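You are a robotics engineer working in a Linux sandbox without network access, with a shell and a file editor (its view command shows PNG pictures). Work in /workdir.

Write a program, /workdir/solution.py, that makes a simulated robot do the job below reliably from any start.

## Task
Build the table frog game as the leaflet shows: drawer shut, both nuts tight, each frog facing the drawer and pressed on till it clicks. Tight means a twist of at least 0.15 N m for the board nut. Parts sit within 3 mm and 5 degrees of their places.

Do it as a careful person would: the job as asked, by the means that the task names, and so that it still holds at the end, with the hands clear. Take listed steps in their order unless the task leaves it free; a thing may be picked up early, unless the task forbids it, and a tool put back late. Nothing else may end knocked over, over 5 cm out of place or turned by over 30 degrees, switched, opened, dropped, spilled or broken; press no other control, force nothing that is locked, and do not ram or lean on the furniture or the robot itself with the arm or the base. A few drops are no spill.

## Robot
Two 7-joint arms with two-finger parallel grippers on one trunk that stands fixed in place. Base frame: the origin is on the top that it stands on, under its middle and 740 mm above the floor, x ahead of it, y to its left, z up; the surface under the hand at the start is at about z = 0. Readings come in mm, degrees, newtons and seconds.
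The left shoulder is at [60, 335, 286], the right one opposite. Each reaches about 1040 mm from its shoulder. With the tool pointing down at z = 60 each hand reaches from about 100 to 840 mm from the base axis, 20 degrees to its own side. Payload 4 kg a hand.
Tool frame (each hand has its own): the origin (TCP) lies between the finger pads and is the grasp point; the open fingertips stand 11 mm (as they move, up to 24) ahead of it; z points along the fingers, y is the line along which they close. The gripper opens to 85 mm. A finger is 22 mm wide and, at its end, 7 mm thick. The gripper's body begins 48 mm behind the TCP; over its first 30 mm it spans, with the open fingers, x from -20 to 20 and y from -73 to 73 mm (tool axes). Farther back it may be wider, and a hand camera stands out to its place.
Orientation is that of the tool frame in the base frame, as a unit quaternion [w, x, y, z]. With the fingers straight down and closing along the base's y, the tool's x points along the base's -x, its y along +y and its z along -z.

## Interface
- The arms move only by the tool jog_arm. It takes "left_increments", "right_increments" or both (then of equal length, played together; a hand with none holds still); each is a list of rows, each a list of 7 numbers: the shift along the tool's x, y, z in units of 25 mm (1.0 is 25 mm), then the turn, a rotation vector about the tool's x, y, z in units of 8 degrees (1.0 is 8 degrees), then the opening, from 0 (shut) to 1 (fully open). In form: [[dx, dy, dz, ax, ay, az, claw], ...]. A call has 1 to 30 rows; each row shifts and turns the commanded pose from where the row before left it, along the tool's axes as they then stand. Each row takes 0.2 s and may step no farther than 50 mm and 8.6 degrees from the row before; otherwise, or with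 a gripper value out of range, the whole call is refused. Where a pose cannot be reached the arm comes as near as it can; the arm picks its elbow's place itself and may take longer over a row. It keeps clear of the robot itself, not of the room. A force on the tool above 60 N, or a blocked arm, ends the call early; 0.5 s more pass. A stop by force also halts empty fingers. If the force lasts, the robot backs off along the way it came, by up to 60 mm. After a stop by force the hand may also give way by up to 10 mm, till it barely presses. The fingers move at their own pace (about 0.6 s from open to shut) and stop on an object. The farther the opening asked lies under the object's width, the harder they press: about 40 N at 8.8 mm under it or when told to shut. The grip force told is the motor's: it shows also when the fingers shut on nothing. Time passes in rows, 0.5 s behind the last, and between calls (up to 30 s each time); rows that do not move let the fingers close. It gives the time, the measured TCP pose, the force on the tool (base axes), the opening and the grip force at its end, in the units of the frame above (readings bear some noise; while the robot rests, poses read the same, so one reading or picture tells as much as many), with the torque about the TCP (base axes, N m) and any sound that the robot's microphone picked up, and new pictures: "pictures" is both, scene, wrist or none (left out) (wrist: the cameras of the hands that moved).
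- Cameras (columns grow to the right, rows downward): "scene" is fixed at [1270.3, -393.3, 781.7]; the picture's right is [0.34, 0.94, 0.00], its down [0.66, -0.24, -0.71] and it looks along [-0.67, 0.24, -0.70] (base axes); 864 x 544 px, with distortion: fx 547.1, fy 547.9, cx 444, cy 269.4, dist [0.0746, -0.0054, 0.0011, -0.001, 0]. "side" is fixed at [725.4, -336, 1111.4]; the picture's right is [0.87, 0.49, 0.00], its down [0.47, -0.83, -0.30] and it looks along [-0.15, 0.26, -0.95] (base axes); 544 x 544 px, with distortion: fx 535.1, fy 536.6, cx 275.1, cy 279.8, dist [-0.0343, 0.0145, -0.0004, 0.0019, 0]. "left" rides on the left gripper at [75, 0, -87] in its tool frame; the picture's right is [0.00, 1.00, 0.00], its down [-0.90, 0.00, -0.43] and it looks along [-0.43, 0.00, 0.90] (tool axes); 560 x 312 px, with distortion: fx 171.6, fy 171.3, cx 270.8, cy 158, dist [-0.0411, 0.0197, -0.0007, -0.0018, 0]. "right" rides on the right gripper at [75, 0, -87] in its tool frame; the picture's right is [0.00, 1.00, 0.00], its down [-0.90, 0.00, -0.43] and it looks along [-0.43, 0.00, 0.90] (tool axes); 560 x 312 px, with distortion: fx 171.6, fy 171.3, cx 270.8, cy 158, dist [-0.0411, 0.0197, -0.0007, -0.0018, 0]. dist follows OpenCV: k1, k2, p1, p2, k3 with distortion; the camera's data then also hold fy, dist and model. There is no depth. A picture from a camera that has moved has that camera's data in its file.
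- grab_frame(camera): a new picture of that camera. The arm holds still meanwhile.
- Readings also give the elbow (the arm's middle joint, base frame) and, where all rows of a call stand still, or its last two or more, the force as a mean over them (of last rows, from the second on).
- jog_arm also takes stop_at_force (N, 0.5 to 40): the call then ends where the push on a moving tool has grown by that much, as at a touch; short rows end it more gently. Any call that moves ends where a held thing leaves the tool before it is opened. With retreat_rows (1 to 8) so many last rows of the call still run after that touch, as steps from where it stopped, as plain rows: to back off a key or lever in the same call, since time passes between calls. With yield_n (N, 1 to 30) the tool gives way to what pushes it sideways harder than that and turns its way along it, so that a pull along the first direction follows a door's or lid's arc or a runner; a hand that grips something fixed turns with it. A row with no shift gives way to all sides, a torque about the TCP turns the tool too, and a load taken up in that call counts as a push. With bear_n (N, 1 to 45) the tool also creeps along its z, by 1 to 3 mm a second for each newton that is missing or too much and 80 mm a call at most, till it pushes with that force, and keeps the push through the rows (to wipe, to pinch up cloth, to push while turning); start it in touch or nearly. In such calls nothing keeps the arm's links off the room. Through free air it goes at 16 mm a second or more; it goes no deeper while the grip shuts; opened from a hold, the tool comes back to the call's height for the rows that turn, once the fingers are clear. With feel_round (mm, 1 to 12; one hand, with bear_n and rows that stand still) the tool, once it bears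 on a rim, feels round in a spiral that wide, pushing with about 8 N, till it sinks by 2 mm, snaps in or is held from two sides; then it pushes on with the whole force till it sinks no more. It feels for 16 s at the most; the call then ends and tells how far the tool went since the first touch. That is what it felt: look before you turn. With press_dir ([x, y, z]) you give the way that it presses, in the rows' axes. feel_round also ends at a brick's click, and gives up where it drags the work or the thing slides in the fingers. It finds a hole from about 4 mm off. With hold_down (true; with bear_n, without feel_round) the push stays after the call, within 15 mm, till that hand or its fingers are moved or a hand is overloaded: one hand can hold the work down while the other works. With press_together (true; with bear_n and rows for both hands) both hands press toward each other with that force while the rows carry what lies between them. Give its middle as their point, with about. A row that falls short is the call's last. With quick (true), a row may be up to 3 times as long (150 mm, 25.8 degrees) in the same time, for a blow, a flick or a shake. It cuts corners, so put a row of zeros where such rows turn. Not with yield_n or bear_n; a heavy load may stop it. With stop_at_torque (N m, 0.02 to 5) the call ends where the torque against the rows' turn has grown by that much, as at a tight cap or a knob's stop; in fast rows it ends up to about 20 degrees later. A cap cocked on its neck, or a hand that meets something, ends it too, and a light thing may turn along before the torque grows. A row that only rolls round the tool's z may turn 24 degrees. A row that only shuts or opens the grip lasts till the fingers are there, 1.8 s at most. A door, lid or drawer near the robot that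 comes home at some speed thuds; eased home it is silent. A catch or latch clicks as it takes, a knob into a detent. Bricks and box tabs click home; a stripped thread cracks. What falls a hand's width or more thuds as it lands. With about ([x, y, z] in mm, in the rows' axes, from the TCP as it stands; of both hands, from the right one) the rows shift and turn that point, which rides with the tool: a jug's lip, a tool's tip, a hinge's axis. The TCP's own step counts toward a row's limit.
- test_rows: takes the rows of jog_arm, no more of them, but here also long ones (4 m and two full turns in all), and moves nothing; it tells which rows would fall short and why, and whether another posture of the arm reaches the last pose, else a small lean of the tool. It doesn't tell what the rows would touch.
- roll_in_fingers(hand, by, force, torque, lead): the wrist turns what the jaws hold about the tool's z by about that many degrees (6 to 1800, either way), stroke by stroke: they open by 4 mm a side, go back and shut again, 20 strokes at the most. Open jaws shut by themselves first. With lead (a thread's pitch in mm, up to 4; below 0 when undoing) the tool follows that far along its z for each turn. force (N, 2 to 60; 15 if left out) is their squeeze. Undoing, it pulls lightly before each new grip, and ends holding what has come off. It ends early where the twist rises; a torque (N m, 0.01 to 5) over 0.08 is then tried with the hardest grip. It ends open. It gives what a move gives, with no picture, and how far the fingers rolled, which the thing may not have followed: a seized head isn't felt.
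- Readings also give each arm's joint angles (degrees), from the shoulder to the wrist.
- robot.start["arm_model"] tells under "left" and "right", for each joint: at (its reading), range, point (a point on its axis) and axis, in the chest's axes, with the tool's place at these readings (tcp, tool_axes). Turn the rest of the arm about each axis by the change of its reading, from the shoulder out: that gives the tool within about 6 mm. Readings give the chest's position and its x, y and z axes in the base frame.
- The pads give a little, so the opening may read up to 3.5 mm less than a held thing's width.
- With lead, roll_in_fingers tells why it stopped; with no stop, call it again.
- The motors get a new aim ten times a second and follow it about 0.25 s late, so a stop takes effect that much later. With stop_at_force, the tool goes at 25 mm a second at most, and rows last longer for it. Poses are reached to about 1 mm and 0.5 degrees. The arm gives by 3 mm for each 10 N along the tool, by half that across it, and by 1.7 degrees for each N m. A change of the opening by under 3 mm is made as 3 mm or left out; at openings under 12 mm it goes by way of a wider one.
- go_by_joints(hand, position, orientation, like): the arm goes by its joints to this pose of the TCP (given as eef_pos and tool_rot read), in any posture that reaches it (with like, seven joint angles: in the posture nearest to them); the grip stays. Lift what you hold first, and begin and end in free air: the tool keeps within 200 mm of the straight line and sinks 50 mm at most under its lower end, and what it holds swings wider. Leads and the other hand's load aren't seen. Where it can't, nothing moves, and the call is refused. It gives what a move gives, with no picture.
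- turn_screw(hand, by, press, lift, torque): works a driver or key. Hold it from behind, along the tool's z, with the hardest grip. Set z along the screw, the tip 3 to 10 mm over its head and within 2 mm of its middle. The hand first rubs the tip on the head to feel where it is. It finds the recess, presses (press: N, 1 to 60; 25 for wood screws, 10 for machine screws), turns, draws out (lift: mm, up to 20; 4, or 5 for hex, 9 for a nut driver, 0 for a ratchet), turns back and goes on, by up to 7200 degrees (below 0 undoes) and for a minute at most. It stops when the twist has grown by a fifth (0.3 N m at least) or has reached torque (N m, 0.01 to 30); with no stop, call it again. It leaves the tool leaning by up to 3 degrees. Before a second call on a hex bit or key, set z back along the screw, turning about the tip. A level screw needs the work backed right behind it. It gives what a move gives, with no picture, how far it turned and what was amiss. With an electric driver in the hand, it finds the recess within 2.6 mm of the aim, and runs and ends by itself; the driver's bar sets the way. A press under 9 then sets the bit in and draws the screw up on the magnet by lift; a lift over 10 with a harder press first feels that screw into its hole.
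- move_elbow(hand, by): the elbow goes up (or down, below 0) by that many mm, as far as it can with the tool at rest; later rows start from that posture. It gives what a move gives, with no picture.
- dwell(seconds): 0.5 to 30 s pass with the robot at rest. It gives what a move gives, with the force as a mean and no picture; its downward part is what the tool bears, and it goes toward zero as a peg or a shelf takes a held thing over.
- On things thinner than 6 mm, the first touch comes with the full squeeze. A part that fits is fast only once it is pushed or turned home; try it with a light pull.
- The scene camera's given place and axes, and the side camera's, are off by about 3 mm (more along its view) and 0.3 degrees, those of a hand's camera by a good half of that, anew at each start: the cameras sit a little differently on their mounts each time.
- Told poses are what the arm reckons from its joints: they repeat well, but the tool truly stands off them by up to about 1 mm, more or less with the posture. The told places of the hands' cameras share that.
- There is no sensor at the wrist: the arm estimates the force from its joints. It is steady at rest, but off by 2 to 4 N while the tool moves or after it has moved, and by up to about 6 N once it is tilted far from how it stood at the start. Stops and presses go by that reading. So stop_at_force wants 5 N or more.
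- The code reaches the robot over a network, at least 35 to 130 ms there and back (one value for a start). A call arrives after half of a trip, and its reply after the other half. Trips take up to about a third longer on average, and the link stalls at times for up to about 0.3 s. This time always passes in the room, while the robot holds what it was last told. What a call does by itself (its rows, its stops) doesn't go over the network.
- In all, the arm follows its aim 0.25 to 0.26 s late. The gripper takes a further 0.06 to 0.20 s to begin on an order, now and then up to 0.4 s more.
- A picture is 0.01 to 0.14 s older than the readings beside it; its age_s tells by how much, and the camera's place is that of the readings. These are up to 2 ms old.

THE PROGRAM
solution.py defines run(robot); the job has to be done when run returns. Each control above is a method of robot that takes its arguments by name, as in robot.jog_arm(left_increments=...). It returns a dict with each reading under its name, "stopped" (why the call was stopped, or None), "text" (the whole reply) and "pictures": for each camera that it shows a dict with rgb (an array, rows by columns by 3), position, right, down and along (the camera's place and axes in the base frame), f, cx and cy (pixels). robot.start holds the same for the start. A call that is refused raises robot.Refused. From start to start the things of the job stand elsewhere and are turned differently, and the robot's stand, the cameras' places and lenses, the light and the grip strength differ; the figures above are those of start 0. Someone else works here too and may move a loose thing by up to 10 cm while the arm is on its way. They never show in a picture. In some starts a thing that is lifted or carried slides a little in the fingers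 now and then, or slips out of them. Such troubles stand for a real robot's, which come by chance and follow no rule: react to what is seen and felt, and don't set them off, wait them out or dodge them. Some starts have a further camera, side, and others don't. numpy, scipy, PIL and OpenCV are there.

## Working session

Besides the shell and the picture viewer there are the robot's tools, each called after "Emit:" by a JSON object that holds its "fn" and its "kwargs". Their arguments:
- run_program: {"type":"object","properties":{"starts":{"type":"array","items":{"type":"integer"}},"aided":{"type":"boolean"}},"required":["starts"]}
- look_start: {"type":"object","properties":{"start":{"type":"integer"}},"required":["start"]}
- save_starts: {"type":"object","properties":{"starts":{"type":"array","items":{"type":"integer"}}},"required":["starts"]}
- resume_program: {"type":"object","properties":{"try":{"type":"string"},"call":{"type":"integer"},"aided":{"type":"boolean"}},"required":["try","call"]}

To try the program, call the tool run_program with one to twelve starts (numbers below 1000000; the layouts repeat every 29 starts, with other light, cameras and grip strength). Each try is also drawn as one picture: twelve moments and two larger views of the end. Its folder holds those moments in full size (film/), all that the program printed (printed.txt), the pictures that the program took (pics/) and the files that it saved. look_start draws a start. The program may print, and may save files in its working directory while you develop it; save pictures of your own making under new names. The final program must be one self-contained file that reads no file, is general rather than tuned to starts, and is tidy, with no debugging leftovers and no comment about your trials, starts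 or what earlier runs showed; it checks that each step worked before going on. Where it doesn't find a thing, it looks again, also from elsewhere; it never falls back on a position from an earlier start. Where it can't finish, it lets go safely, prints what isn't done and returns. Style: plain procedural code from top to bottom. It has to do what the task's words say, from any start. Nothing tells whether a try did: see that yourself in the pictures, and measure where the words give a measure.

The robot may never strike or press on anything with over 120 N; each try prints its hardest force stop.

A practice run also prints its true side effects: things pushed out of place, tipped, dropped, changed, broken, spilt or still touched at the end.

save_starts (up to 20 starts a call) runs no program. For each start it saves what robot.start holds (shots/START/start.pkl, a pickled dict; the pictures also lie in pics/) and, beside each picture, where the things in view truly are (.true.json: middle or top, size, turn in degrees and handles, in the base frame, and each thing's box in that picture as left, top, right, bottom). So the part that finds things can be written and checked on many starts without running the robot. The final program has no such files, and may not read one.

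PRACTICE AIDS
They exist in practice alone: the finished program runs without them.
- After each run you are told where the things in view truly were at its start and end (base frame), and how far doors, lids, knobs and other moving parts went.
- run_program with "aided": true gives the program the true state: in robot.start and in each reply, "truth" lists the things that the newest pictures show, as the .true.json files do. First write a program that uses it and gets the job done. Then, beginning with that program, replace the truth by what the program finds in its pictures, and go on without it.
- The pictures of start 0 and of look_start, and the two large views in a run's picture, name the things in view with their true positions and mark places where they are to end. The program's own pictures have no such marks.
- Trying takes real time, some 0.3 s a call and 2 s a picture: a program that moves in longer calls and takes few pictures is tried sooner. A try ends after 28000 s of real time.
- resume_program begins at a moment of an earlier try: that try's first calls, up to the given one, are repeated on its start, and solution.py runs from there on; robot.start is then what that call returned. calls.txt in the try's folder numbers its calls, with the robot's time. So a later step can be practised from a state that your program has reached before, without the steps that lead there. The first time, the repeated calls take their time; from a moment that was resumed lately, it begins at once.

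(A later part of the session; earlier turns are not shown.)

```bash
cd /workdir && wc -l dev/*.py && cat dev/a_math.py dev/b_kin.py dev/c_shapes.py
```

```text
    85 dev/a_math.py
    93 dev/b_kin.py
     3 dev/c1.py
   199 dev/c_parts.py
   130 dev/c_shapes.py
   148 dev/d_edges.py
   212 dev/e_space.py
   134 dev/f_move.py
    73 dev/g_see.py
   384 dev/h_find.py
   544 dev/i_handle.py
   238 dev/j_job.py
    75 dev/k_run.py
    12 dev/r1.py
    26 dev/t0.py
    21 dev/t1.py
    11 dev/t10.py
     6 dev/t2.py
     7 dev/t3.py
     7 dev/t4.py
    22 dev/t5.py
    22 dev/t6.py
     5 dev/t7.py
    18 dev/t8.py
     6 dev/t9.py
    74 dev/x_dbg.py
    33 dev/x_drop.py
    65 dev/x_exp.py
  2653 total
from contextlib import suppress
from functools import lru_cache

import cv2
import numpy as np
from scipy import fft, ndimage
from scipy.spatial.transform import Rotation

HANDS = ("left", "right")
UP = np.array([0.0, 0.0, 1.0])
RANDOM = np.random.default_rng(0)
S = {}  # what the program knows: the last readings, the places of things, what the hands hold


# ---------------------------------------------------------------- poses (4 x 4, mm and degrees)

def unit(v):
    v = np.asarray(v, float)
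    return v / np.maximum(np.linalg.norm(v, axis=-1, keepdims=True), 1e-9)


def shift(x=0.0, y=0.0, z=0.0):
    T = np.eye(4)
    T[:3, 3] = x, y, z
    return T


def turn(axis, degrees):
    T = np.eye(4)
    axis = np.eye(3)["xyz".index(axis)] if isinstance(axis, str) else unit(axis)
    T[:3, :3] = Rotation.from_rotvec(axis * np.radians(degrees)).as_matrix()
    return T


def flat(x, y, yaw, z=0.0):
    return shift(x, y, z) @ turn("z", yaw)


def inv(T):
    return np.linalg.inv(T)


def apply(T, points):
    return np.asarray(points, float) @ T[:3, :3].T + T[:3, 3]


def yaw_of(T):
    return float(np.degrees(np.arctan2(T[1, 0], T[0, 0])))


def wrap(degrees):
    return (degrees + 180.0) % 360.0 - 180.0


def rotvec(T):
    return np.degrees(Rotation.from_matrix(T[:3, :3]).as_rotvec())


def gap(A, B):
    """Distance and angle between two poses."""
    return float(np.linalg.norm(A[:3, 3] - B[:3, 3])), float(np.linalg.norm(rotvec(inv(A) @ B)))


def nudge(v):
    """The pose made of a shift v[:3] and a rotation vector v[3:]."""
    T = shift(*v[:3])
    T[:3, :3] = Rotation.from_rotvec(np.radians(v[3:])).as_matrix()
    return T


def blend(A, B, share):
    T = A @ nudge([0, 0, 0, *(rotvec(inv(A) @ B) * share)])
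    T[:3, 3] = A[:3, 3] + (B[:3, 3] - A[:3, 3]) * share
    return T


def raised(T, height):
    return shift(0, 0, height) @ T


def backed(T, distance):
    return T @ shift(0, 0, -distance)


DOWN = turn("y", 180)  # fingers down, closing along y, the camera toward -x


# ---------------------------------------------------------------- the arms

def read_arm(model, chest):
    """Joint points and axes of an arm at zero angles, in the base frame."""
    points = np.array(model["point"] + [model["tcp"]], float)
    axes = unit(model["axis"] + model["tool_axes"])
    for i, angle in enumerate(model["at"]):
        R = turn(axes[i], -angle)[:3, :3]
        points[i + 1:] = (points[i + 1:] - points[i]) @ R.T + points[i]
        axes[i + 1:] = axes[i + 1:] @ R.T
    return {"points": points + chest, "axes": np.round(axes[:7]), "tool": np.round(axes[7:]).T,
            "range": np.array(model["range"], float)}


def spin(axis, radians):
    K = np.cross(np.eye(3), axis)
    return np.eye(3) + np.sin(radians)[:, None, None] * K + (1 - np.cos(radians))[:, None, None] * (K @ K)


def forward(hand, Q):
    """For each row of joint angles: the joints' points, their axes and the tool's pose."""
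    arm = S["arm"][hand]
    Q = np.radians(np.atleast_2d(Q))
    R = np.tile(np.eye(3), (len(Q), 1, 1))
    points, axes = [np.tile(arm["points"][0], (len(Q), 1))], []
    for i in range(7):
        axes.append(R @ arm["axes"][i])
        R = R @ spin(arm["axes"][i], Q[:, i])
        points.append(points[-1] + R @ (arm["points"][i + 1] - arm["points"][i]))
    T = np.tile(np.eye(4), (len(Q), 1, 1))
    T[:, :3, :3], T[:, :3, 3] = R @ arm["tool"], points[-1]
    return np.stack(points, 1), np.stack(axes, 1), T


def follow(hand, Q, T, rounds=4):
    """Moves each row of joint angles, by as little as will do, to its tool pose; tells which arrived."""
    Q = np.array(np.atleast_2d(Q), float)
    for i in range(rounds + 1):
        points, axes, now = forward(hand, Q)
        miss = np.concatenate([(T[..., :3, 3] - now[:, :3, 3]) / 300, Rotation.from_matrix(
            T[..., :3, :3] @ now[:, :3, :3].transpose(0, 2, 1)).as_rotvec()], 1)
        if i < rounds:
            J = np.concatenate([np.cross(axes, points[:, 7:] - points[:, :7]) / 300, axes], 2)
            step = J @ np.linalg.solve(J.transpose(0, 2, 1) @ J + 1e-4 * np.eye(6), miss[..., None])
            Q += np.clip(np.degrees(step[..., 0]), -25, 25)
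    return Q, np.linalg.norm(miss, axis=1) < 0.003


def joint_room(hand, Q):
    """Degrees left to the nearest joint limit; a stretched elbow counts as a limit."""
    low, high = S["arm"][hand]["range"].T
    return np.minimum(Q - low - [0, 0, 0, 6, 0, 0, 0], high - Q).min(-1)


def zyz(R, flip):
    first = np.arctan2(flip * R[:, 1, 2], flip * R[:, 0, 2])
    last = np.arctan2(flip * R[:, 2, 1], -flip * R[:, 2, 0])
    return np.degrees(np.stack([first, flip * np.arccos(np.clip(R[:, 2, 2], -1, 1)), last], 1))


def postures(hand, poses, swivels=(0, -15, 15, -30, 30, -50, 50, -70, 70)):
    """Postures that reach the tool poses, as the poses' indices and the joint angles."""
    arm = S["arm"][hand]
    poses = np.reshape(poses, (-1, 4, 4))
    shoulder = arm["points"][1]
    upper, fore, tool = np.diff(arm["points"][[1, 3, 5, 7], 2])
    reach = poses[:, :3, 3] - tool * poses[:, :3, 2] - shoulder
    far = np.linalg.norm(reach, axis=1)
    index = np.repeat(np.flatnonzero((far < upper + fore - 1) & (far > 230)), len(swivels))
    if not len(index):
        return index, np.zeros((0, 7))
    swivel = np.radians(np.resize(swivels, len(index)))[:, None]
    reach, far = reach[index], far[index, None]
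    n = reach / far
    u = unit(UP - n * n[:, 2:])
    along = (far ** 2 + upper ** 2 - fore ** 2) / (2 * far)
    elbow = along * n + np.sqrt(upper ** 2 - along ** 2) * (np.cos(swivel) * u + np.sin(swivel) * np.cross(n, u))
    z1, z2 = unit(elbow), unit(reach - elbow)
    y = unit(np.cross(z1, z2))
    bend = np.degrees(np.arccos(np.sum(z1 * z2, 1)))[:, None]
    wrist = np.stack([np.cross(y, z2), y, z2], 1) @ poses[index, :3, :3] @ arm["tool"].T
    Q = np.concatenate([np.hstack([zyz(np.stack([np.cross(y, z1), y, z1], 2), a), bend, zyz(wrist, b)])
                        for a in (1, -1) for b in (1, -1)]) * arm["axes"].sum(1)
    index = np.tile(index, 4)
    keep = joint_room(hand, Q) > 0
    if not keep.any():
        return index[keep], Q[keep]
    index = index[keep]
    Q, arrived = follow(hand, Q[keep], poses[index], 3)
    keep = arrived & (joint_room(hand, Q) > 2)
    return index[keep], Q[keep]


# ---------------------------------------------------------------- shapes

def block(x0, x1, y0, y1, z0, z1, radius=0.0):
    """A solid, as its frame, its half sizes and the radius by which it is padded all round."""
    return shift((x0 + x1) / 2, (y0 + y1) / 2, (z0 + z1) / 2), np.abs([x1 - x0, y1 - y0, z1 - z0]) / 2, radius


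def rod(a, b, radius):
    way = np.subtract(b, a)
    frame = shift(*np.add(a, b) / 2) @ turn("z", np.degrees(np.arctan2(way[1], way[0])))
    frame = frame @ turn("y", np.degrees(np.arctan2(np.hypot(*way[:2]), way[2])))
    return frame, np.array([0, 0, np.linalg.norm(way) / 2]), radius


def placed(T, blocks):
    return [(T @ frame, half, radius) for frame, half, radius in blocks]


def line(a, b, radius=0.0, pitch=4.0):
    """Outline rows (point, direction, facing, radius) along an edge or, with a radius, a rod's two sides."""
    a, b = np.array(a, float), np.array(b, float)
    count = max(2, int(np.linalg.norm(b - a) / pitch))
    points = a + (b - a) * ((np.arange(count) + 0.5) / count)[:, None]
    return np.array([[*p, *unit(b - a), 0, 0, 0, r] for p in points for r in {radius, -radius}])


def ring(x, y, z, radius, count=24, facing=None):
    """Outline rows round a level circle; facing: (outward, upward) of the side from which it shows."""
    angle = np.arange(count) * 2 * np.pi / count
    c, s, one = np.cos(angle), np.sin(angle), np.ones(count)
    out, upward = facing or (0, 0)
    return np.column_stack([x + radius * c, y + radius * s, z * one, -s, c, 0 * one,
                            out * c, out * s, upward * one, 0 * one])


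def loop(x0, x1, y0, y1, z, pitch=4.0):
    corners = [(x0, y0, z), (x1, y0, z), (x1, y1, z), (x0, y1, z)]
    return np.concatenate([line(corners[i - 1], corners[i], pitch=pitch) for i in range(4)])


def uprights(x0, x1, y0, y1, z0, z1, pitch=4.0):
    return np.concatenate([line((x, y, z0), (x, y, z1), pitch=pitch) for x in (x0, x1) for y in (y0, y1)])


def cage(x0, x1, y0, y1, z0, z1, pitch=4.0):
    return np.concatenate([loop(x0, x1, y0, y1, z0, pitch), loop(x0, x1, y0, y1, z1, pitch),
                           uprights(x0, x1, y0, y1, z0, z1, pitch)])


def moved_outline(T, rows):
    return np.column_stack([apply(T, rows[:, :3]), rows[:, 3:6] @ T[:3, :3].T, rows[:, 6:9] @ T[:3, :3].T, rows[:, 9]])


def fingertip(opening):
    """How far the fingertips stand ahead of the TCP."""
    return float(np.sqrt(57.5 ** 2 - (opening / 2 - 5.7) ** 2) - 33)


def link(a, b, half_width, radius):
    """A bar of a finger's linkage, between two (y, z) points of the tool's frame."""
    way = np.subtract(b, a)
    frame = shift(0, *np.add(a, b) / 2) @ turn("x", np.degrees(np.arctan2(way[1], way[0])))
    return frame, np.array([half_width - radius, np.linalg.norm(way) / 2, 0]), radius


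def finger_blocks(opening):
    """Both fingers in the tool's frame: the pads and their linkages."""
    y, tip = opening / 2, fingertip(opening)
    swing = np.arccos((y - 5.7) / 57.5) - np.radians(49.9)
    knuckle = 30.6 + 31.5 * np.cos(swing) + 4.1 * np.sin(swing), -83.5 + 31.5 * np.sin(swing) - 4.1 * np.cos(swing)
    finger = [block(-11, 11, y, y + 7.5, tip - 38, tip), link((y + 7.5, tip - 42), (y + 25.5, tip - 51), 14, 6),
              link((y + 25.5, tip - 51), knuckle, 14, 6), link(knuckle, (30.6, -83.5), 14, 7),
              link((13.2, -77.5), (y + 7.5, tip - 44.5), 19.5, 6)]
    return finger + placed(turn("z", 180), finger)


@lru_cache(64)
def hand_blocks(opening):
    """The hand in the tool's frame: fingers, palm, body, the boxes on both sides of it and the wrist."""
    return finger_blocks(opening) + [
        block(-20, 20, -28, 28, -100, -48), rod((0, 0, -125), (0, 0, -310), 42), block(-52, -30, -21, 21, -124, -81),
        block(30, 94, -15, 15, -120, -84), block(30, 82, -45, 45, -175, -138)]


UNKNOWN, GREY, WHITE, RED, BROWN, WOOD, BRASS, GREEN, BLUE, PAPER, PRINT = range(11)
EVIDENCE = np.array([  # for a colour that is expected (row), what it counts when this one is seen (column)
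    # unknown grey white red brown wood brass green blue
    [0, 0, 0, 0, 0, 0, 0, 0, 0],
    [0, 0, 0, 0, 0, 0, 0, 0, 0],
    [0, -0.4, 1, -0.3, -0.3, -0.3, -0.3, -0.3, -0.3],
    [0, -1, -0.5, 1, 0.2, -0.4, -0.4, -0.5, -0.5],
    [0, -1, -1, 0.4, 1, 0.2, -0.3, -0.5, -0.5],
    [0, -1, -1, -0.4, 0.2, 1, 0.3, -0.5, -0.5],
    [0, -1, -0.2, -0.3, 0.3, 0.7, 1, -0.5, -0.5],
    [0, -0.7, -1, -0.3, -0.3, -0.3, -0.3, 1, -0.3],
    [0, -0.7, -1, 0, -0.3, -0.3, 0, 0, 1],
    [0, 0.3, 1, -1, -1, -1, -1, -1, -1],
    [0, -0.4, -0.7, 0.5, 0.5, 0.5, 1, 1, 0.4]])


def painted(colour, points):
    return np.column_stack([points, np.full(len(points), colour)])


def coat(colour, blocks, pitch):
    """Points (x, y, z, colour) all over the blocks' faces."""
    points = []
    for frame, half, _ in blocks:
        grid = np.stack(np.meshgrid(*(np.linspace(-1, 1, int(2 * h / pitch) + 2) for h in half)), -1).reshape(-1, 3)
        points.append(apply(frame, grid[np.abs(grid).max(1) == 1] * half))
    return painted(colour, np.concatenate(points))


def coat_round(colour, shape, pitch, drum=False):
    """Points (x, y, z, colour) all over the image of the unit ball, or of the unit drum, under a 4 x 4 map."""
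    size = np.linalg.norm(shape[:3, :3], axis=0).max()
    points = unit(coat(colour, [block(-size, size, -size, size, -size, size)], pitch * 1.3)[:, :3])
    if drum:
        points /= np.maximum(np.hypot(points[:, 0], points[:, 1]), np.abs(points[:, 2]))[:, None]
    return painted(colour, apply(shape, points))


def moved_skin(T, skin):
    return np.column_stack([apply(T, skin[:, :3]), skin[:, 3]])


def egg(x, y, z, a, b, c, tilt=0.0):
    return shift(x, y, z) @ turn("x", tilt) @ np.diag([a, b, c, 1.0])
```

```bash
cd /workdir && cat dev/c_parts.py dev/d_edges.py
```

```text
# ---------------------------------------------------------------- the parts
# Each has its origin in the middle of its foot, x along its width and its front toward -y.

SIDES = (-1, 1)


def grips(point, width, closing, leans, gape=16.0, roll=0.0, cost=0.0, final=True):
    """Grips with the pads' ends round a point, closing along the part's y turned by closing degrees."""
    return [{"pose": shift(*point) @ turn("z", closing) @ turn("y", roll) @ turn("z", half) @ DOWN @ turn("y", lean)
             @ shift(0, 0, 9 - fingertip(width)), "width": width, "gape": min(85, width + gape), "final": final,
             "slant": np.eye(4), "tipped": np.eye(4), "cost": cost + 0.1 * abs(lean) + 0.004 * lean ** 2}
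            for half in (0, 180) for lean in leans]


def turned(T, ways):
    return [{**grip, "pose": T @ grip["pose"]} for grip in ways]


def part(outline, blocks, skin, cell, rolls=(0,), ends=(0,), **more):
    """A part's edges, solids and coloured surface; cell is the grain with which it is searched for.

    It has the same shape when it is rolled about its x, or turned about its z, by any of these angles."""
    skin = np.concatenate(skin)
    middle, colours = (skin[:, :3].min(0) + skin[:, :3].max(0)) / 2, skin[:, 3].astype(int)
    return {"outline": np.concatenate(outline), "blocks": blocks, "skin": skin, "cell": cell, "middle": middle,
            "colour": np.bincount(colours, np.where(colours == BROWN, 1e-3, 1)).argmax(), "palette": EVIDENCE[np.unique(colours)].max(0),
            "flips": [shift(*middle) @ turn("z", end) @ turn("x", roll) @ shift(*-middle) for end in ends for roll in rolls],
            "rests": [np.eye(4)], "symmetry": 360, "round": False, **more}


def cabinet_model():
    outline = [line((-95, -75, 62), (95, -75, 62)), line((-81, -63, 62), (81, -63, 62)), loop(-95, 95, 51, 75, 80),
               line((-81, -75, 52), (81, -75, 52)), line((-81, -63, 52), (81, -63, 52)), line((-95, -75, 12), (95, -75, 12)),
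               loop(-90.6, 90.6, 58.5, 67.5, 80), loop(-95, 95, -75, 75, 0, 8), uprights(-95, 95, -75, 75, 0, 62)]
    blocks = [block(-95, 95, -75, -63, 52, 62), block(-95, 95, 51, 75, 0, 80), block(-95, 95, -75, 75, 0, 12)]
    for s in SIDES:
        outline += [line((95 * s, -75, 62), (95 * s, 51, 62)), line((81 * s, -63, 62), (81 * s, 51, 62)),
                    line((81 * s, -75, 12), (81 * s, -75, 52)), line((81 * s, -75, 12), (81 * s, 51, 12), pitch=8),
                    line((88 * s, -42, 63), (88 * s, -42, 75), 3, 3), line((95 * s, 51, 62), (95 * s, 51, 80))]
        blocks += [block(81 * s, 95 * s, -75, 75, 0, 62), block(85.5 * s, 90.5 * s, -44.5, -39.5, 62, 76)]
    skin = [coat(GREEN, blocks, 4.5), coat(BROWN, [block(-78, 78, -72, 48, 12.1, 12.1)], 3)]
    return part(outline, blocks, skin, 8, grips=grips((0, 63, 60), 24, 0, (0, -15, 15, -30, 30)))


def drawer_model():
    outline = [cage(-88, 88, -58, -50, 0, 38), line((-80, 76, 36), (80, 76, 36)), line((-80, 76, 0), (80, 76, 0), pitch=8),
               loop(-73.4, 73.4, -35.3, 69.3, 36), line((0, -76, 19), (0, -66, 19), 8.7, 3)]
    blocks = [block(-88, 88, -58, -50, 0, 38), block(-80, 80, -50, -35.3, 0, 36), block(-80, 80, 69.3, 76, 0, 36),
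              block(-80, 80, -50, 76, 0, 5), block(-8, 8, -76, -58, 11, 27)]
    leans = (0, -20, 20, -35, 35, -50, 50)
    held = []
    for s in SIDES:
        outline += [line((80 * s, -50, 36), (80 * s, 76, 36)), line((80 * s, 76, 0), (80 * s, 76, 36)),
                    line((80 * s, -50, 0), (80 * s, 76, 0), pitch=8)]
        outline += [loop(a * s, b * s, c, d, 34, 3) for a, b in ((18.5, 22.6), (29.5, 33.5)) for c, d in ((-35.3, -29.3), (63.3, 69.3))]
        blocks += [block(73.4 * s, 80 * s, -50, 76, 0, 36)]
        held += grips((26 * s, -43.65, 26), 28.7, 0, leans, 8) + grips((26 * s, 69.65, 23), 12.7, 0, leans, cost=2, final=False)
        held += [grip for y in (0, 30) for grip in grips((76.7 * s, y, 23), 6.6, 90, leans, 20, cost=2 + y / 10, final=False)]
    return part(outline, blocks, [coat(RED, blocks[:1], 3), coat(WOOD, blocks[1:], 4)], 7, grips=held)


def board_model():
    outline = [cage(-95, 95, -62.5, 62.5, 0, 8), ring(0, -27.5, 8, 17), ring(0, -27.5, 8, 12.5)]
    outline += [line((x, 32.5, 9), (x, 32.5, 14), 3, 2) for x in (-60, 0, 60)]
    blocks = [block(-95, 95, -62.5, 62.5, 0, 8)] + [block(x - 2.5, x + 2.5, 30, 35, 8, 15) for x in (-60, 0, 60)]
    held = grips((0, -27.5, 23), 52, 90, (0, -15, 15, -30, 30, -42, 42))
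    for s in SIDES:
        outline += [ring(88 * s, -29.5, 8, 3.5, 12), ring(52 * s, -23.5, 8, 15), ring(52 * s, -23.5, 8, 10.5),
                    loop(18 * s, 26 * s, -39.5, -32.3, 37), loop(18 * s, 26 * s, -22.7, -15.5, 37),
                    uprights(18 * s, 26 * s, -39.5, -15.5, 8, 37)]
        blocks += [block(18 * s, 26 * s, -39.5, -15.5, 8, 37)]
        held += grips((22 * s, -27.5, 23), 24, 0, (0, -15, 15, -30, 30), cost=8)
    skin = [coat(WHITE, blocks[:1], 3.5), coat(BLUE, blocks[4:], 3)]
    skin += [coat_round(BROWN, egg(x, y, 8.1, r, r, 0.05), 2, True) for x, y, r in ((0, -27.5, 17), (52, -23.5, 15), (-52, -23.5, 15))]
    return part(outline, blocks, skin, 6, grips=held)


def holder_model():
    rails = [(y + s * half, y + s * (half + 6)) for y, half in ((-50, 3.5), (0, 3.5), (50, 4.7)) for s in SIDES]
    blocks = [block(-60, 60, -70, 70, 0, 10)] + [block(-60, 60, *rail, 10, 22) for rail in rails]
    return part([cage(-60, 60, -70, 70, 0, 10)] + [loop(-60, 60, *rail, 22, 6) for rail in rails], blocks, [coat(BROWN, blocks, 3.5)], 6)


def plate(half, thick, height):
    """The outline of an upright plate; its short edges, which tell most when it is held, have many points."""
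    ends = [line((half * s, -1.4, z), (half * s, 1.4, z), pitch=0.25) for s in SIDES for z in (0, height)]
    return [cage(-half, half, -thick / 2, thick / 2, 0, height, 3)] + ends


def divider_model():
    """Beside the backboard the hand comes down at a slant, and rights itself partly before it shuts."""
    held = [{**grip, "slant": inv(grip["pose"]) @ shift(0, 0, 26) @ turn("x", roll) @ shift(0, 0, -23) @ grip["pose"]}
            for grip in grips((0, 0, 23.5), 6, 0, (0,), 10, cost=20) + grips((0, 0, 26), 6, 0, (-15, 15), 10, cost=24) for roll in (-14, 14)]
    held += grips((0, 0, 23), 6, 0, (0,), 12) + grips((0, 0, 26), 6, 0, (-15, 15, -25, 25), 12, cost=4)
    rests = [np.eye(4)]
    for s in SIDES:
        rests += [shift(0, 0, 3) @ turn("x", 90 * s) @ shift(0, 0, -15.5)]
        held += grips((24 * s, 0, 23), 6, 0, (0,), 12, cost=60)
        held += [grip for roll in (25, 55, 90, 125) for grip in grips((42 * s, 0, 24 - roll / 11), 6, 0, (0,), 12, roll * s, 10, False)]
        for x in (-38, -19, 0, 19, 38):  # by its edges, when it lies on a face
            held += turned(inv(rests[-1]), grips((x, 0, 9.7), 31, 0, (0,), 12, 0, 10, False) + grips((x, 0, 13.6), 31, 0, (-25, 25), 12, 0, 15, False))
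    blocks = [block(-51.5, 51.5, -3, 3, 0, 31)]
    return part(plate(51.5, 6, 31), blocks, [coat(BRASS, blocks, 2)], 4, (0, 180), (0, 180), symmetry=180, rests=rests, grips=held)


def backboard_model():
    """It is held off its middle, so that the hand's camera sees down along one end."""
    blocks = [block(-90, 90, -4, 4, 0, 128)]
    held = [grip for s in SIDES for grip in grips((30 * s, 0, 105), 8, 0, (0, -15, 15, -30, 30))
            if apply(grip["pose"], (75, 0, -87))[0] * s > 96]
    rests = [np.eye(4)]
    for s in SIDES:
        rests += [shift(0, 0, 4) @ turn("x", 90 * s) @ shift(0, 0, -64)]
        for x, z, roll in [(x, 64 + 50 * s, 90 - 90 * s) for x in (-70, -35, 0, 35, 70)] + [(76 * s, z, 90 * s) for z in (20, 64, 108)]:
            held += grips((x, 0, z), 8, 0, (0, -30, 30), 16, roll, 10, False)
    skin = coat(BLUE, blocks, 3)
    x, y, z = skin[:, :3].T
    for colour, spot in ((RED, np.abs(z - 108) < 16), (GREEN, np.abs(z - 36) < 10), (BRASS, np.hypot(x / 2 - 20, z - 77) < 8)):
        skin[spot & (y < -3) & (np.abs(x) < 82), 3] = colour
    return part(plate(90, 8, 128), blocks, [skin], 7, (0, 180), (0, 180), rests=rests, grips=held)


def spun(degrees):
    """A turn of the wheel about its axle."""
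    return shift(0, 0, 12.7) @ turn("x", degrees) @ shift(0, 0, -12.7)


def wheel_model():
    """The wheel lies on two of its four blades."""
    blades = [shift(0, 0, 12.7) @ turn("x", angle) for angle in (45, 135)]
    outline = [moved_outline(T, cage(-16.5, 16.5, -16, 16, -2, 2, 3)) for T in blades]
    outline += [line((17 * s, 0, 12.7), (28 * s, 0, 12.7), 3, 2) for s in SIDES]
    outline += [moved_outline(shift(0, 0, 12.7) @ turn("y", 90 * s), ring(0, 0, 29, 3, 10, (-1, 0))) for s in SIDES]
    blocks = [b for T in blades for b in placed(T, [block(-16.5, 16.5, -16, 16, -2, 2)])] + [block(-29, 29, -2.5, 2.5, 10.2, 15.2)]
    held = grips((0, 0, 11.5), 25.4, 0, (0,)) + grips((0, 0, 15), 58, 90, (-15, 15, -30, 30), cost=8)
    held += grips((0, 0, 15.5), 25.4, 0, (-20, 20, -35, 35, -50, 50), final=False)
    held += grips((0, 0, 16), 58, 90, (-45, 45), cost=8, final=False)
    return part(outline, blocks, [coat(RED, blocks[:2], 1.2)], 2, (0, 90, 180, 270), (0, 180), symmetry=180, grips=held)


def nut_model():
    """A disc on a narrower collar."""
    outline = [ring(0, 0, z, 12.8, 24, facing) for z, facing in ((13, (0, 1)), (4, (1, 0)), (4, (0, -1)))]
    outline += [ring(0, 0, 13, 3, 12, (0, 1)), ring(0, 0, 0, 3, 12, (0, -1)), ring(0, 0, 0, 7, 20, (0, -1)),
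                ring(0, 0, 13, 12.8, 12, (1, 0)), line((0, 0, 5), (0, 0, 12), 12.8, 2)]
    disc = egg(0, 0, 8.5, 12.8, 12.8, 4.5)
    held = []
    for closing in range(0, 180, 30):
        held += grips((0, 0, 11), 25.5, closing, (0,)) + grips((0, 0, 2.5), 25.5, closing, (0,), roll=180, final=False)
        for z, lean in ((14, 20), (15, 35), (16, 50), (10, 70), (9, 110), (2, 135), (1, 160)):
            held += grips((0, 0, z), 25.5, closing, (-lean, lean), cost=-0.003 * lean ** 2 * (lean > 50), final=False)
    return part(outline, [block(-9, 9, -9, 9, 4, 9, 4)], [coat_round(BRASS, shape, 0.9, True) for shape in (disc, egg(0, 0, 2, 7, 7, 2))],
                2, symmetry=10, eggs=[disc], rests=[np.eye(4), shift(0, 0, 13) @ turn("x", 180)], grips=held)


def frog_model(radius):
    """On its round foot: the tongue, the body and both jaws, then haunches, eyes, pupils and forelegs."""
    eggs = [egg(0, -11, 26.1, 12.2, 8.1, 6.6), egg(0, 4.1, 12.5, 18, 18.4, 16.1), egg(0, -11.8, 19, 16.2, 14.6, 4.6),
            egg(0, -6.1, 33.7, 16.4, 15.9, 5.5, -35.3)]
    for s in SIDES:
        eggs += [egg(16.2 * s, 6, 7.1, 4.6, 11.5, 8.2), egg(9.7 * s, -3.4, 38.8, 4.5, 4.5, 4.5),
                 egg(10.9 * s, -7.4, 41.1, 2, 2, 2), egg(10.8 * s, -12, 7.8, 3.7, 3.7, 8.9)]
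    scale = radius / 23
    eggs = [egg(0, 0, 6, radius, radius, 6)] + [egg(0, 0, 12, scale, scale, scale) @ e for e in eggs]
    outline = [ring(0, 0, z, radius, 32, facing) for z, facing in ((0, (1, 0)), (0, (0, -1)), (12, (1, 0)), (12, (0, 1)))]
    outline += [line((0, 0, 1), (0, 0, 11), radius, 2), ring(0, 0, 0, 3.2, 10, (0, -1))]
    side = 0.55 * radius
    blocks = [block(-side, side, -side, side, 0.45 * radius, 0.45 * radius, 0.45 * radius),
              block(-9 * scale, 9 * scale, -17 * scale, 12 * scale, 12, 12 + 35 * scale, 9 * scale)]
    skin = [coat_round(RED if i == 1 else BRASS, e, 1.3 * scale, i == 0) for i, e in enumerate(eggs)]
    held = [grip for closing in (90, 75, 105) for grip in grips((0, 0, 11.5), 2 * radius, closing, (0,), 9, cost=abs(closing - 90) / 3)]
    held += grips((0, 0, 14), 2 * radius, 90, (-15, 15, -28, 28), 9, cost=5)
    held = [{**grip, "cost": grip["cost"] + 15 * (grip["pose"][1, 0] > 0)} for grip in held]  # its turn shows best from the front
    rests = [np.eye(4)]
    for spun, tilt in ((0, 85), (52, 91), (-52, 91), (145, 97), (-145, 97), (180, 93), (105, 102.3), (-105, 102.3)):
        rests += [shift(0, 0, radius * np.sin(np.radians(tilt)) + max(0, 0.21 * (tilt - 90))) @ turn("x", tilt) @ turn("z", spun)]
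        edge = turn("z", 90 - spun) @ shift(-radius)  # it is stood up by its foot, and let go while it still leans on this edge
        for out, z, roll, lean in ((3, 9.5, 68, 30), (3, 9, 78, 26), (3, 8, 102, 0), (3, 8, 124, 0), (4, 6, 145, 0)):
            held += [{**grip, "tipped": edge @ turn("y", -lean) @ inv(edge)}
                     for grip in grips(apply(edge, (radius + out, 0, z)), 2 * radius, 90 - spun, (0,), 18, roll, final=False)]
    presses = grips((0, 0, 23), 36 * scale, 90, (0, -12, 12), 16)
    return part(outline, blocks, skin, 2.7 * scale, eggs=eggs, round=True, rests=rests, grips=held, presses=presses)


def leaflet_model():
    """A card that leans back over its foot; its print is a grid of pictures."""
    sheet = shift(0, -96, 2) @ turn("x", -30)
    pictures = [(x, 0, z) for x in (-154, -51, 51, 154) for z in (129, 219)] + [(-103, 0, 49), (103, 0, 49)]
    paper = [(x, 0, z) for x in (-198, -103, 0, 103, 198) for z in (85, 129, 174, 219, 260)] + [(x, 0, 49) for x in (-180, -35, 35, 180)]
    return part([moved_outline(sheet @ turn("x", 90), loop(-210, 210, 0, 304, 0, 8))],
                placed(sheet, [block(-210, 210, 0, 2, 0, 304)]) + [block(-210, 210, -96, 97, 0, 3)],
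                [painted(PRINT, apply(sheet, pictures * 2)), painted(PAPER, apply(sheet, paper))], 12)


KINDS = {"cabinet": cabinet_model(), "drawer": drawer_model(), "board": board_model(), "holder": holder_model(),
         "divider": divider_model(), "backboard": backboard_model(), "wheel": wheel_model(), "nut": nut_model(),
         "big frog": frog_model(23), "small frog": frog_model(16), "leaflet": leaflet_model()}


# ---------------------------------------------------------------- pictures and outlines

def project(view, points):
    """Pixels and depths of points given in the base frame."""
    p = (points - view["pose"][:3, 3]) @ view["pose"][:3, :3]
    depth = p[..., 2]
    x, y = p[..., 0] / np.maximum(depth, 1), p[..., 1] / np.maximum(depth, 1)
    k1, k2, p1, p2, k3 = view["dist"]
    r2 = np.minimum(x * x + y * y, 6.0)
    k = 1 + r2 * (k1 + r2 * (k2 + r2 * k3))
    u = x * k + 2 * p1 * x * y + p2 * (r2 + 2 * x * x)
    v = y * k + p1 * (r2 + 2 * y * y) + 2 * p2 * x * y
    K = view["K"]
    return np.stack([K[0, 0] * u + K[0, 2], K[1, 1] * v + K[1, 2]], -1), depth


def in_picture(view, pixels, depth, border=2):
    rows, columns = view["rgb"].shape[:2]
    return ((depth > 20) & (pixels[..., 0] > border) & (pixels[..., 0] < columns - 1 - border)
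            & (pixels[..., 1] > border) & (pixels[..., 1] < rows - 1 - border))


def on_level(view, pixels, z):
    """Where the rays through these pixels meet the level z."""
    pixels = np.reshape(pixels, (-1, 1, 2)).astype(float)
    xy = cv2.undistortPointsIter(pixels, view["K"], view["dist"], None, None, (3, 20, 1e-4))[:, 0]
    rays = np.column_stack([xy, np.ones(len(xy))]) @ view["pose"][:3, :3].T
    eye = view["pose"][:3, 3]
    return eye + rays * ((z - eye[2]) / np.minimum(rays[:, 2], -1e-3))[:, None]


def sample(image, pixels):
    grid = np.reshape(pixels, (pixels.shape[0], -1, 2)).astype(np.float32)
    values = cv2.remap(image, grid, None, cv2.INTER_LINEAR, borderMode=cv2.BORDER_REPLICATE)
    return values.reshape(pixels.shape[:-1] + image.shape[2:])


def sight(eye, points, blocks, grow=-0.3):
    """How much of the way from the eye to each point is free of the blocks: 1 for all of it."""
    free = np.ones(len(points))
    if not len(blocks) or not len(points):
        return free
    frames, half, radius = map(np.array, zip(*blocks))
    half = half + radius[:, None] + grow
    centres, rays = frames[:, :3, 3] - eye, points - eye
    along = np.clip(rays @ centres.T / np.sum(rays ** 2, 1)[:, None], 0, 1)
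    apart = np.sum(centres ** 2, 1) - 2 * along * (rays @ centres.T) + along ** 2 * np.sum(rays ** 2, 1)[:, None]
    p, b = np.nonzero(apart < np.sum(half ** 2, 1))
    start = np.einsum("bi,bij->bj", -centres, frames[:, :3, :3])[b]
    way = np.einsum("pi,pij->pj", rays[p], frames[b, :3, :3]) + 1e-7
    first, second = (-half[b] - start) / way, (half[b] - start) / way
    enter, leave = np.minimum(first, second).max(1), np.maximum(first, second).min(1)
    np.minimum.at(free, p, np.where((enter < leave) & (leave > 0), enter, 1))
    return free


def hidden(eye, points, blocks, grow=-0.3):
    """Which of the points lie behind one of the blocks, seen from the eye."""
    return sight(eye, points, blocks, grow) < 1


def rim(egg, eye):
    """Outline rows round an ellipsoid (the unit ball's image under a 4 x 4 map) as the eye sees it."""
    eye = apply(inv(egg), eye)
    u = unit(np.cross(eye, [0.3, 0.5, 0.81]))
    circle = ring(0, 0, 0, 1, int(8 + np.linalg.norm(egg[:3, :3])))[:, :6].reshape(-1, 2, 3)[..., :2] @ [u, np.cross(unit(eye), u)]
    points = apply(egg, eye / (eye @ eye) + circle[:, 0] * np.sqrt(max(0, 1 - 1 / (eye @ eye))))
    return np.column_stack([points, unit(circle[:, 1] @ egg[:3, :3].T), np.zeros((len(points), 4))])


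def behind_eggs(eye, points, eggs):
    covered = np.zeros(len(points), bool)
    for back in map(inv, eggs):
        start, way = apply(back, eye), (points - eye) @ back[:3, :3].T
        nearest = np.minimum(-(way @ start) / np.sum(way ** 2, 1), 1)
        covered |= np.linalg.norm(start + nearest[:, None] * way, axis=1) < 0.98
    return covered


def visible_outline(view, part, T, screens=()):
    """The outline's points that the view shows, with their directions, in the part's own frame."""
    eye = apply(inv(T), view["pose"][:3, 3])
    rows = np.concatenate([part["outline"]] + [rim(egg, eye) for egg in part.get("eggs", [])[1:]])
    points, along, facing, radius = np.split(rows, [3, 6, 9], 1)
    points = points + radius * unit(np.cross(along, points - eye))
    seen = (np.sum(facing * (eye - points), 1) >= 0) & in_picture(view, *project(view, apply(T, points)), 4)
    seen[seen] = ~(behind_eggs(eye, points[seen], part["eggs"]) if "eggs" in part else hidden(eye, points[seen], part["blocks"]))
    seen[seen] = ~hidden(view["pose"][:3, 3], apply(T, points[seen]), view["screens"] + list(screens), 1.5)
    return points[seen], along[seen]


def find_edges(view, points, along, reach):
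    """For outline points: the picture's normal, the nearby edge's pixel and that edge's contrast."""
    pixels = project(view, points)[0]
    tangent = unit(project(view, points + along)[0] - pixels)
    normal = tangent[:, ::-1] * [1, -1]
    steps = np.arange(-reach - 1, reach + 1.01, 0.5)
    grid = (pixels[:, None, None] + steps[:, None, None] * normal[:, None, None]
            + np.array([-1.2, 0, 1.2])[:, None] * tangent[:, None, None])
    profile = sample(view["soft"], grid).mean(2)
    slope = np.linalg.norm(profile[:, 2:] - profile[:, :-2], axis=2)
    before, middle, after = slope[:, :-2], slope[:, 1:-1], slope[:, 2:]
    contrast = middle / (profile[:, 2:-2].max(2) + 40)
    peaks = (middle >= before) & (middle > after)
    score = peaks * np.sqrt(np.minimum(contrast, 0.3)) * np.exp(-(steps[2:-2] / reach) ** 2 * 0.7)
    pick = np.arange(len(points)), score.argmax(1)
    bow = np.maximum(2 * middle - before - after, 1e-6)
    offset = steps[2:-2][pick[1]] + 0.25 * np.clip((after - before) / bow, -1, 1)[pick]
    return normal, pixels + offset[:, None] * normal, (contrast * peaks)[pick]


def fit_outline(shots, spreads, reaches=(8, 5, 3, 2, 1.5)):
    """Fits numbers, each expected to be 0 give or take its spread, so that outlines lie on edges.

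    A shot is (view, part, place, screens); place(numbers) is the part's pose. Returns the numbers and the
    share of the visible outline that lies on an edge; it is low too if the edges that run one way are missing."""
    spreads = np.array(spreads, float)
    x = np.zeros(len(spreads))
    share = 0.0
    for i, reach in enumerate(np.repeat(reaches, 2)):
        if i % 2 == 0:
            outlines = [visible_outline(view, part, place(x), screens) for view, part, place, screens in shots]
        rows, misses, weights, ways = [], [], [], []
        for (view, _, place, _), (points, along) in zip(shots, outlines):
            if len(points) < 4:
                continue
            T = place(x)
            normal, target, contrast = find_edges(view, apply(T, points), along @ T[:3, :3].T, reach)
            pixels = project(view, apply(T, points))[0]
            moved = [project(view, apply(place(x + 0.05 * e), points))[0] for e in np.eye(len(x))]
            rows.append(np.sum((np.array(moved) - pixels) * normal, 2).T / 0.05)
            misses.append(np.sum((target - pixels) * normal, 1))
            weights.append(np.clip((contrast - 0.03) / 0.07, 0, 1))
            ways.append(np.abs(along).argmax(1))
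        if sum(map(len, misses)) < 12:
            return x, 0.0
        J, miss, weight, way = map(np.concatenate, (rows, misses, weights, ways))
        step = np.zeros(len(x))
        for width in (0.6 * reach, 0.4 * reach, 0.3 * reach, 0.3 * reach):
            w = weight / (1 + ((miss - J @ step) / width) ** 2) ** 2 / max(width, 0.5) ** 2 * 0.2
            step = np.linalg.solve(J.T @ (J * w[:, None]) + np.diag(spreads ** -2), J.T @ (w * miss) - x / spreads ** 2)
        x = x + step
        found = (np.abs(miss - J @ step) < 0.8) & (weight > 0.3)
        share = min([found.mean()] + [found[way == i].mean() + 0.2 for i in (0, 1) if np.sum(way == i) >= 8])
        S['groups'] = (found.mean(), [(np.sum(way == i), round(float(found[way == i].mean()), 2) if np.any(way == i) else 0) for i in (0, 1)])
    return x, share
```

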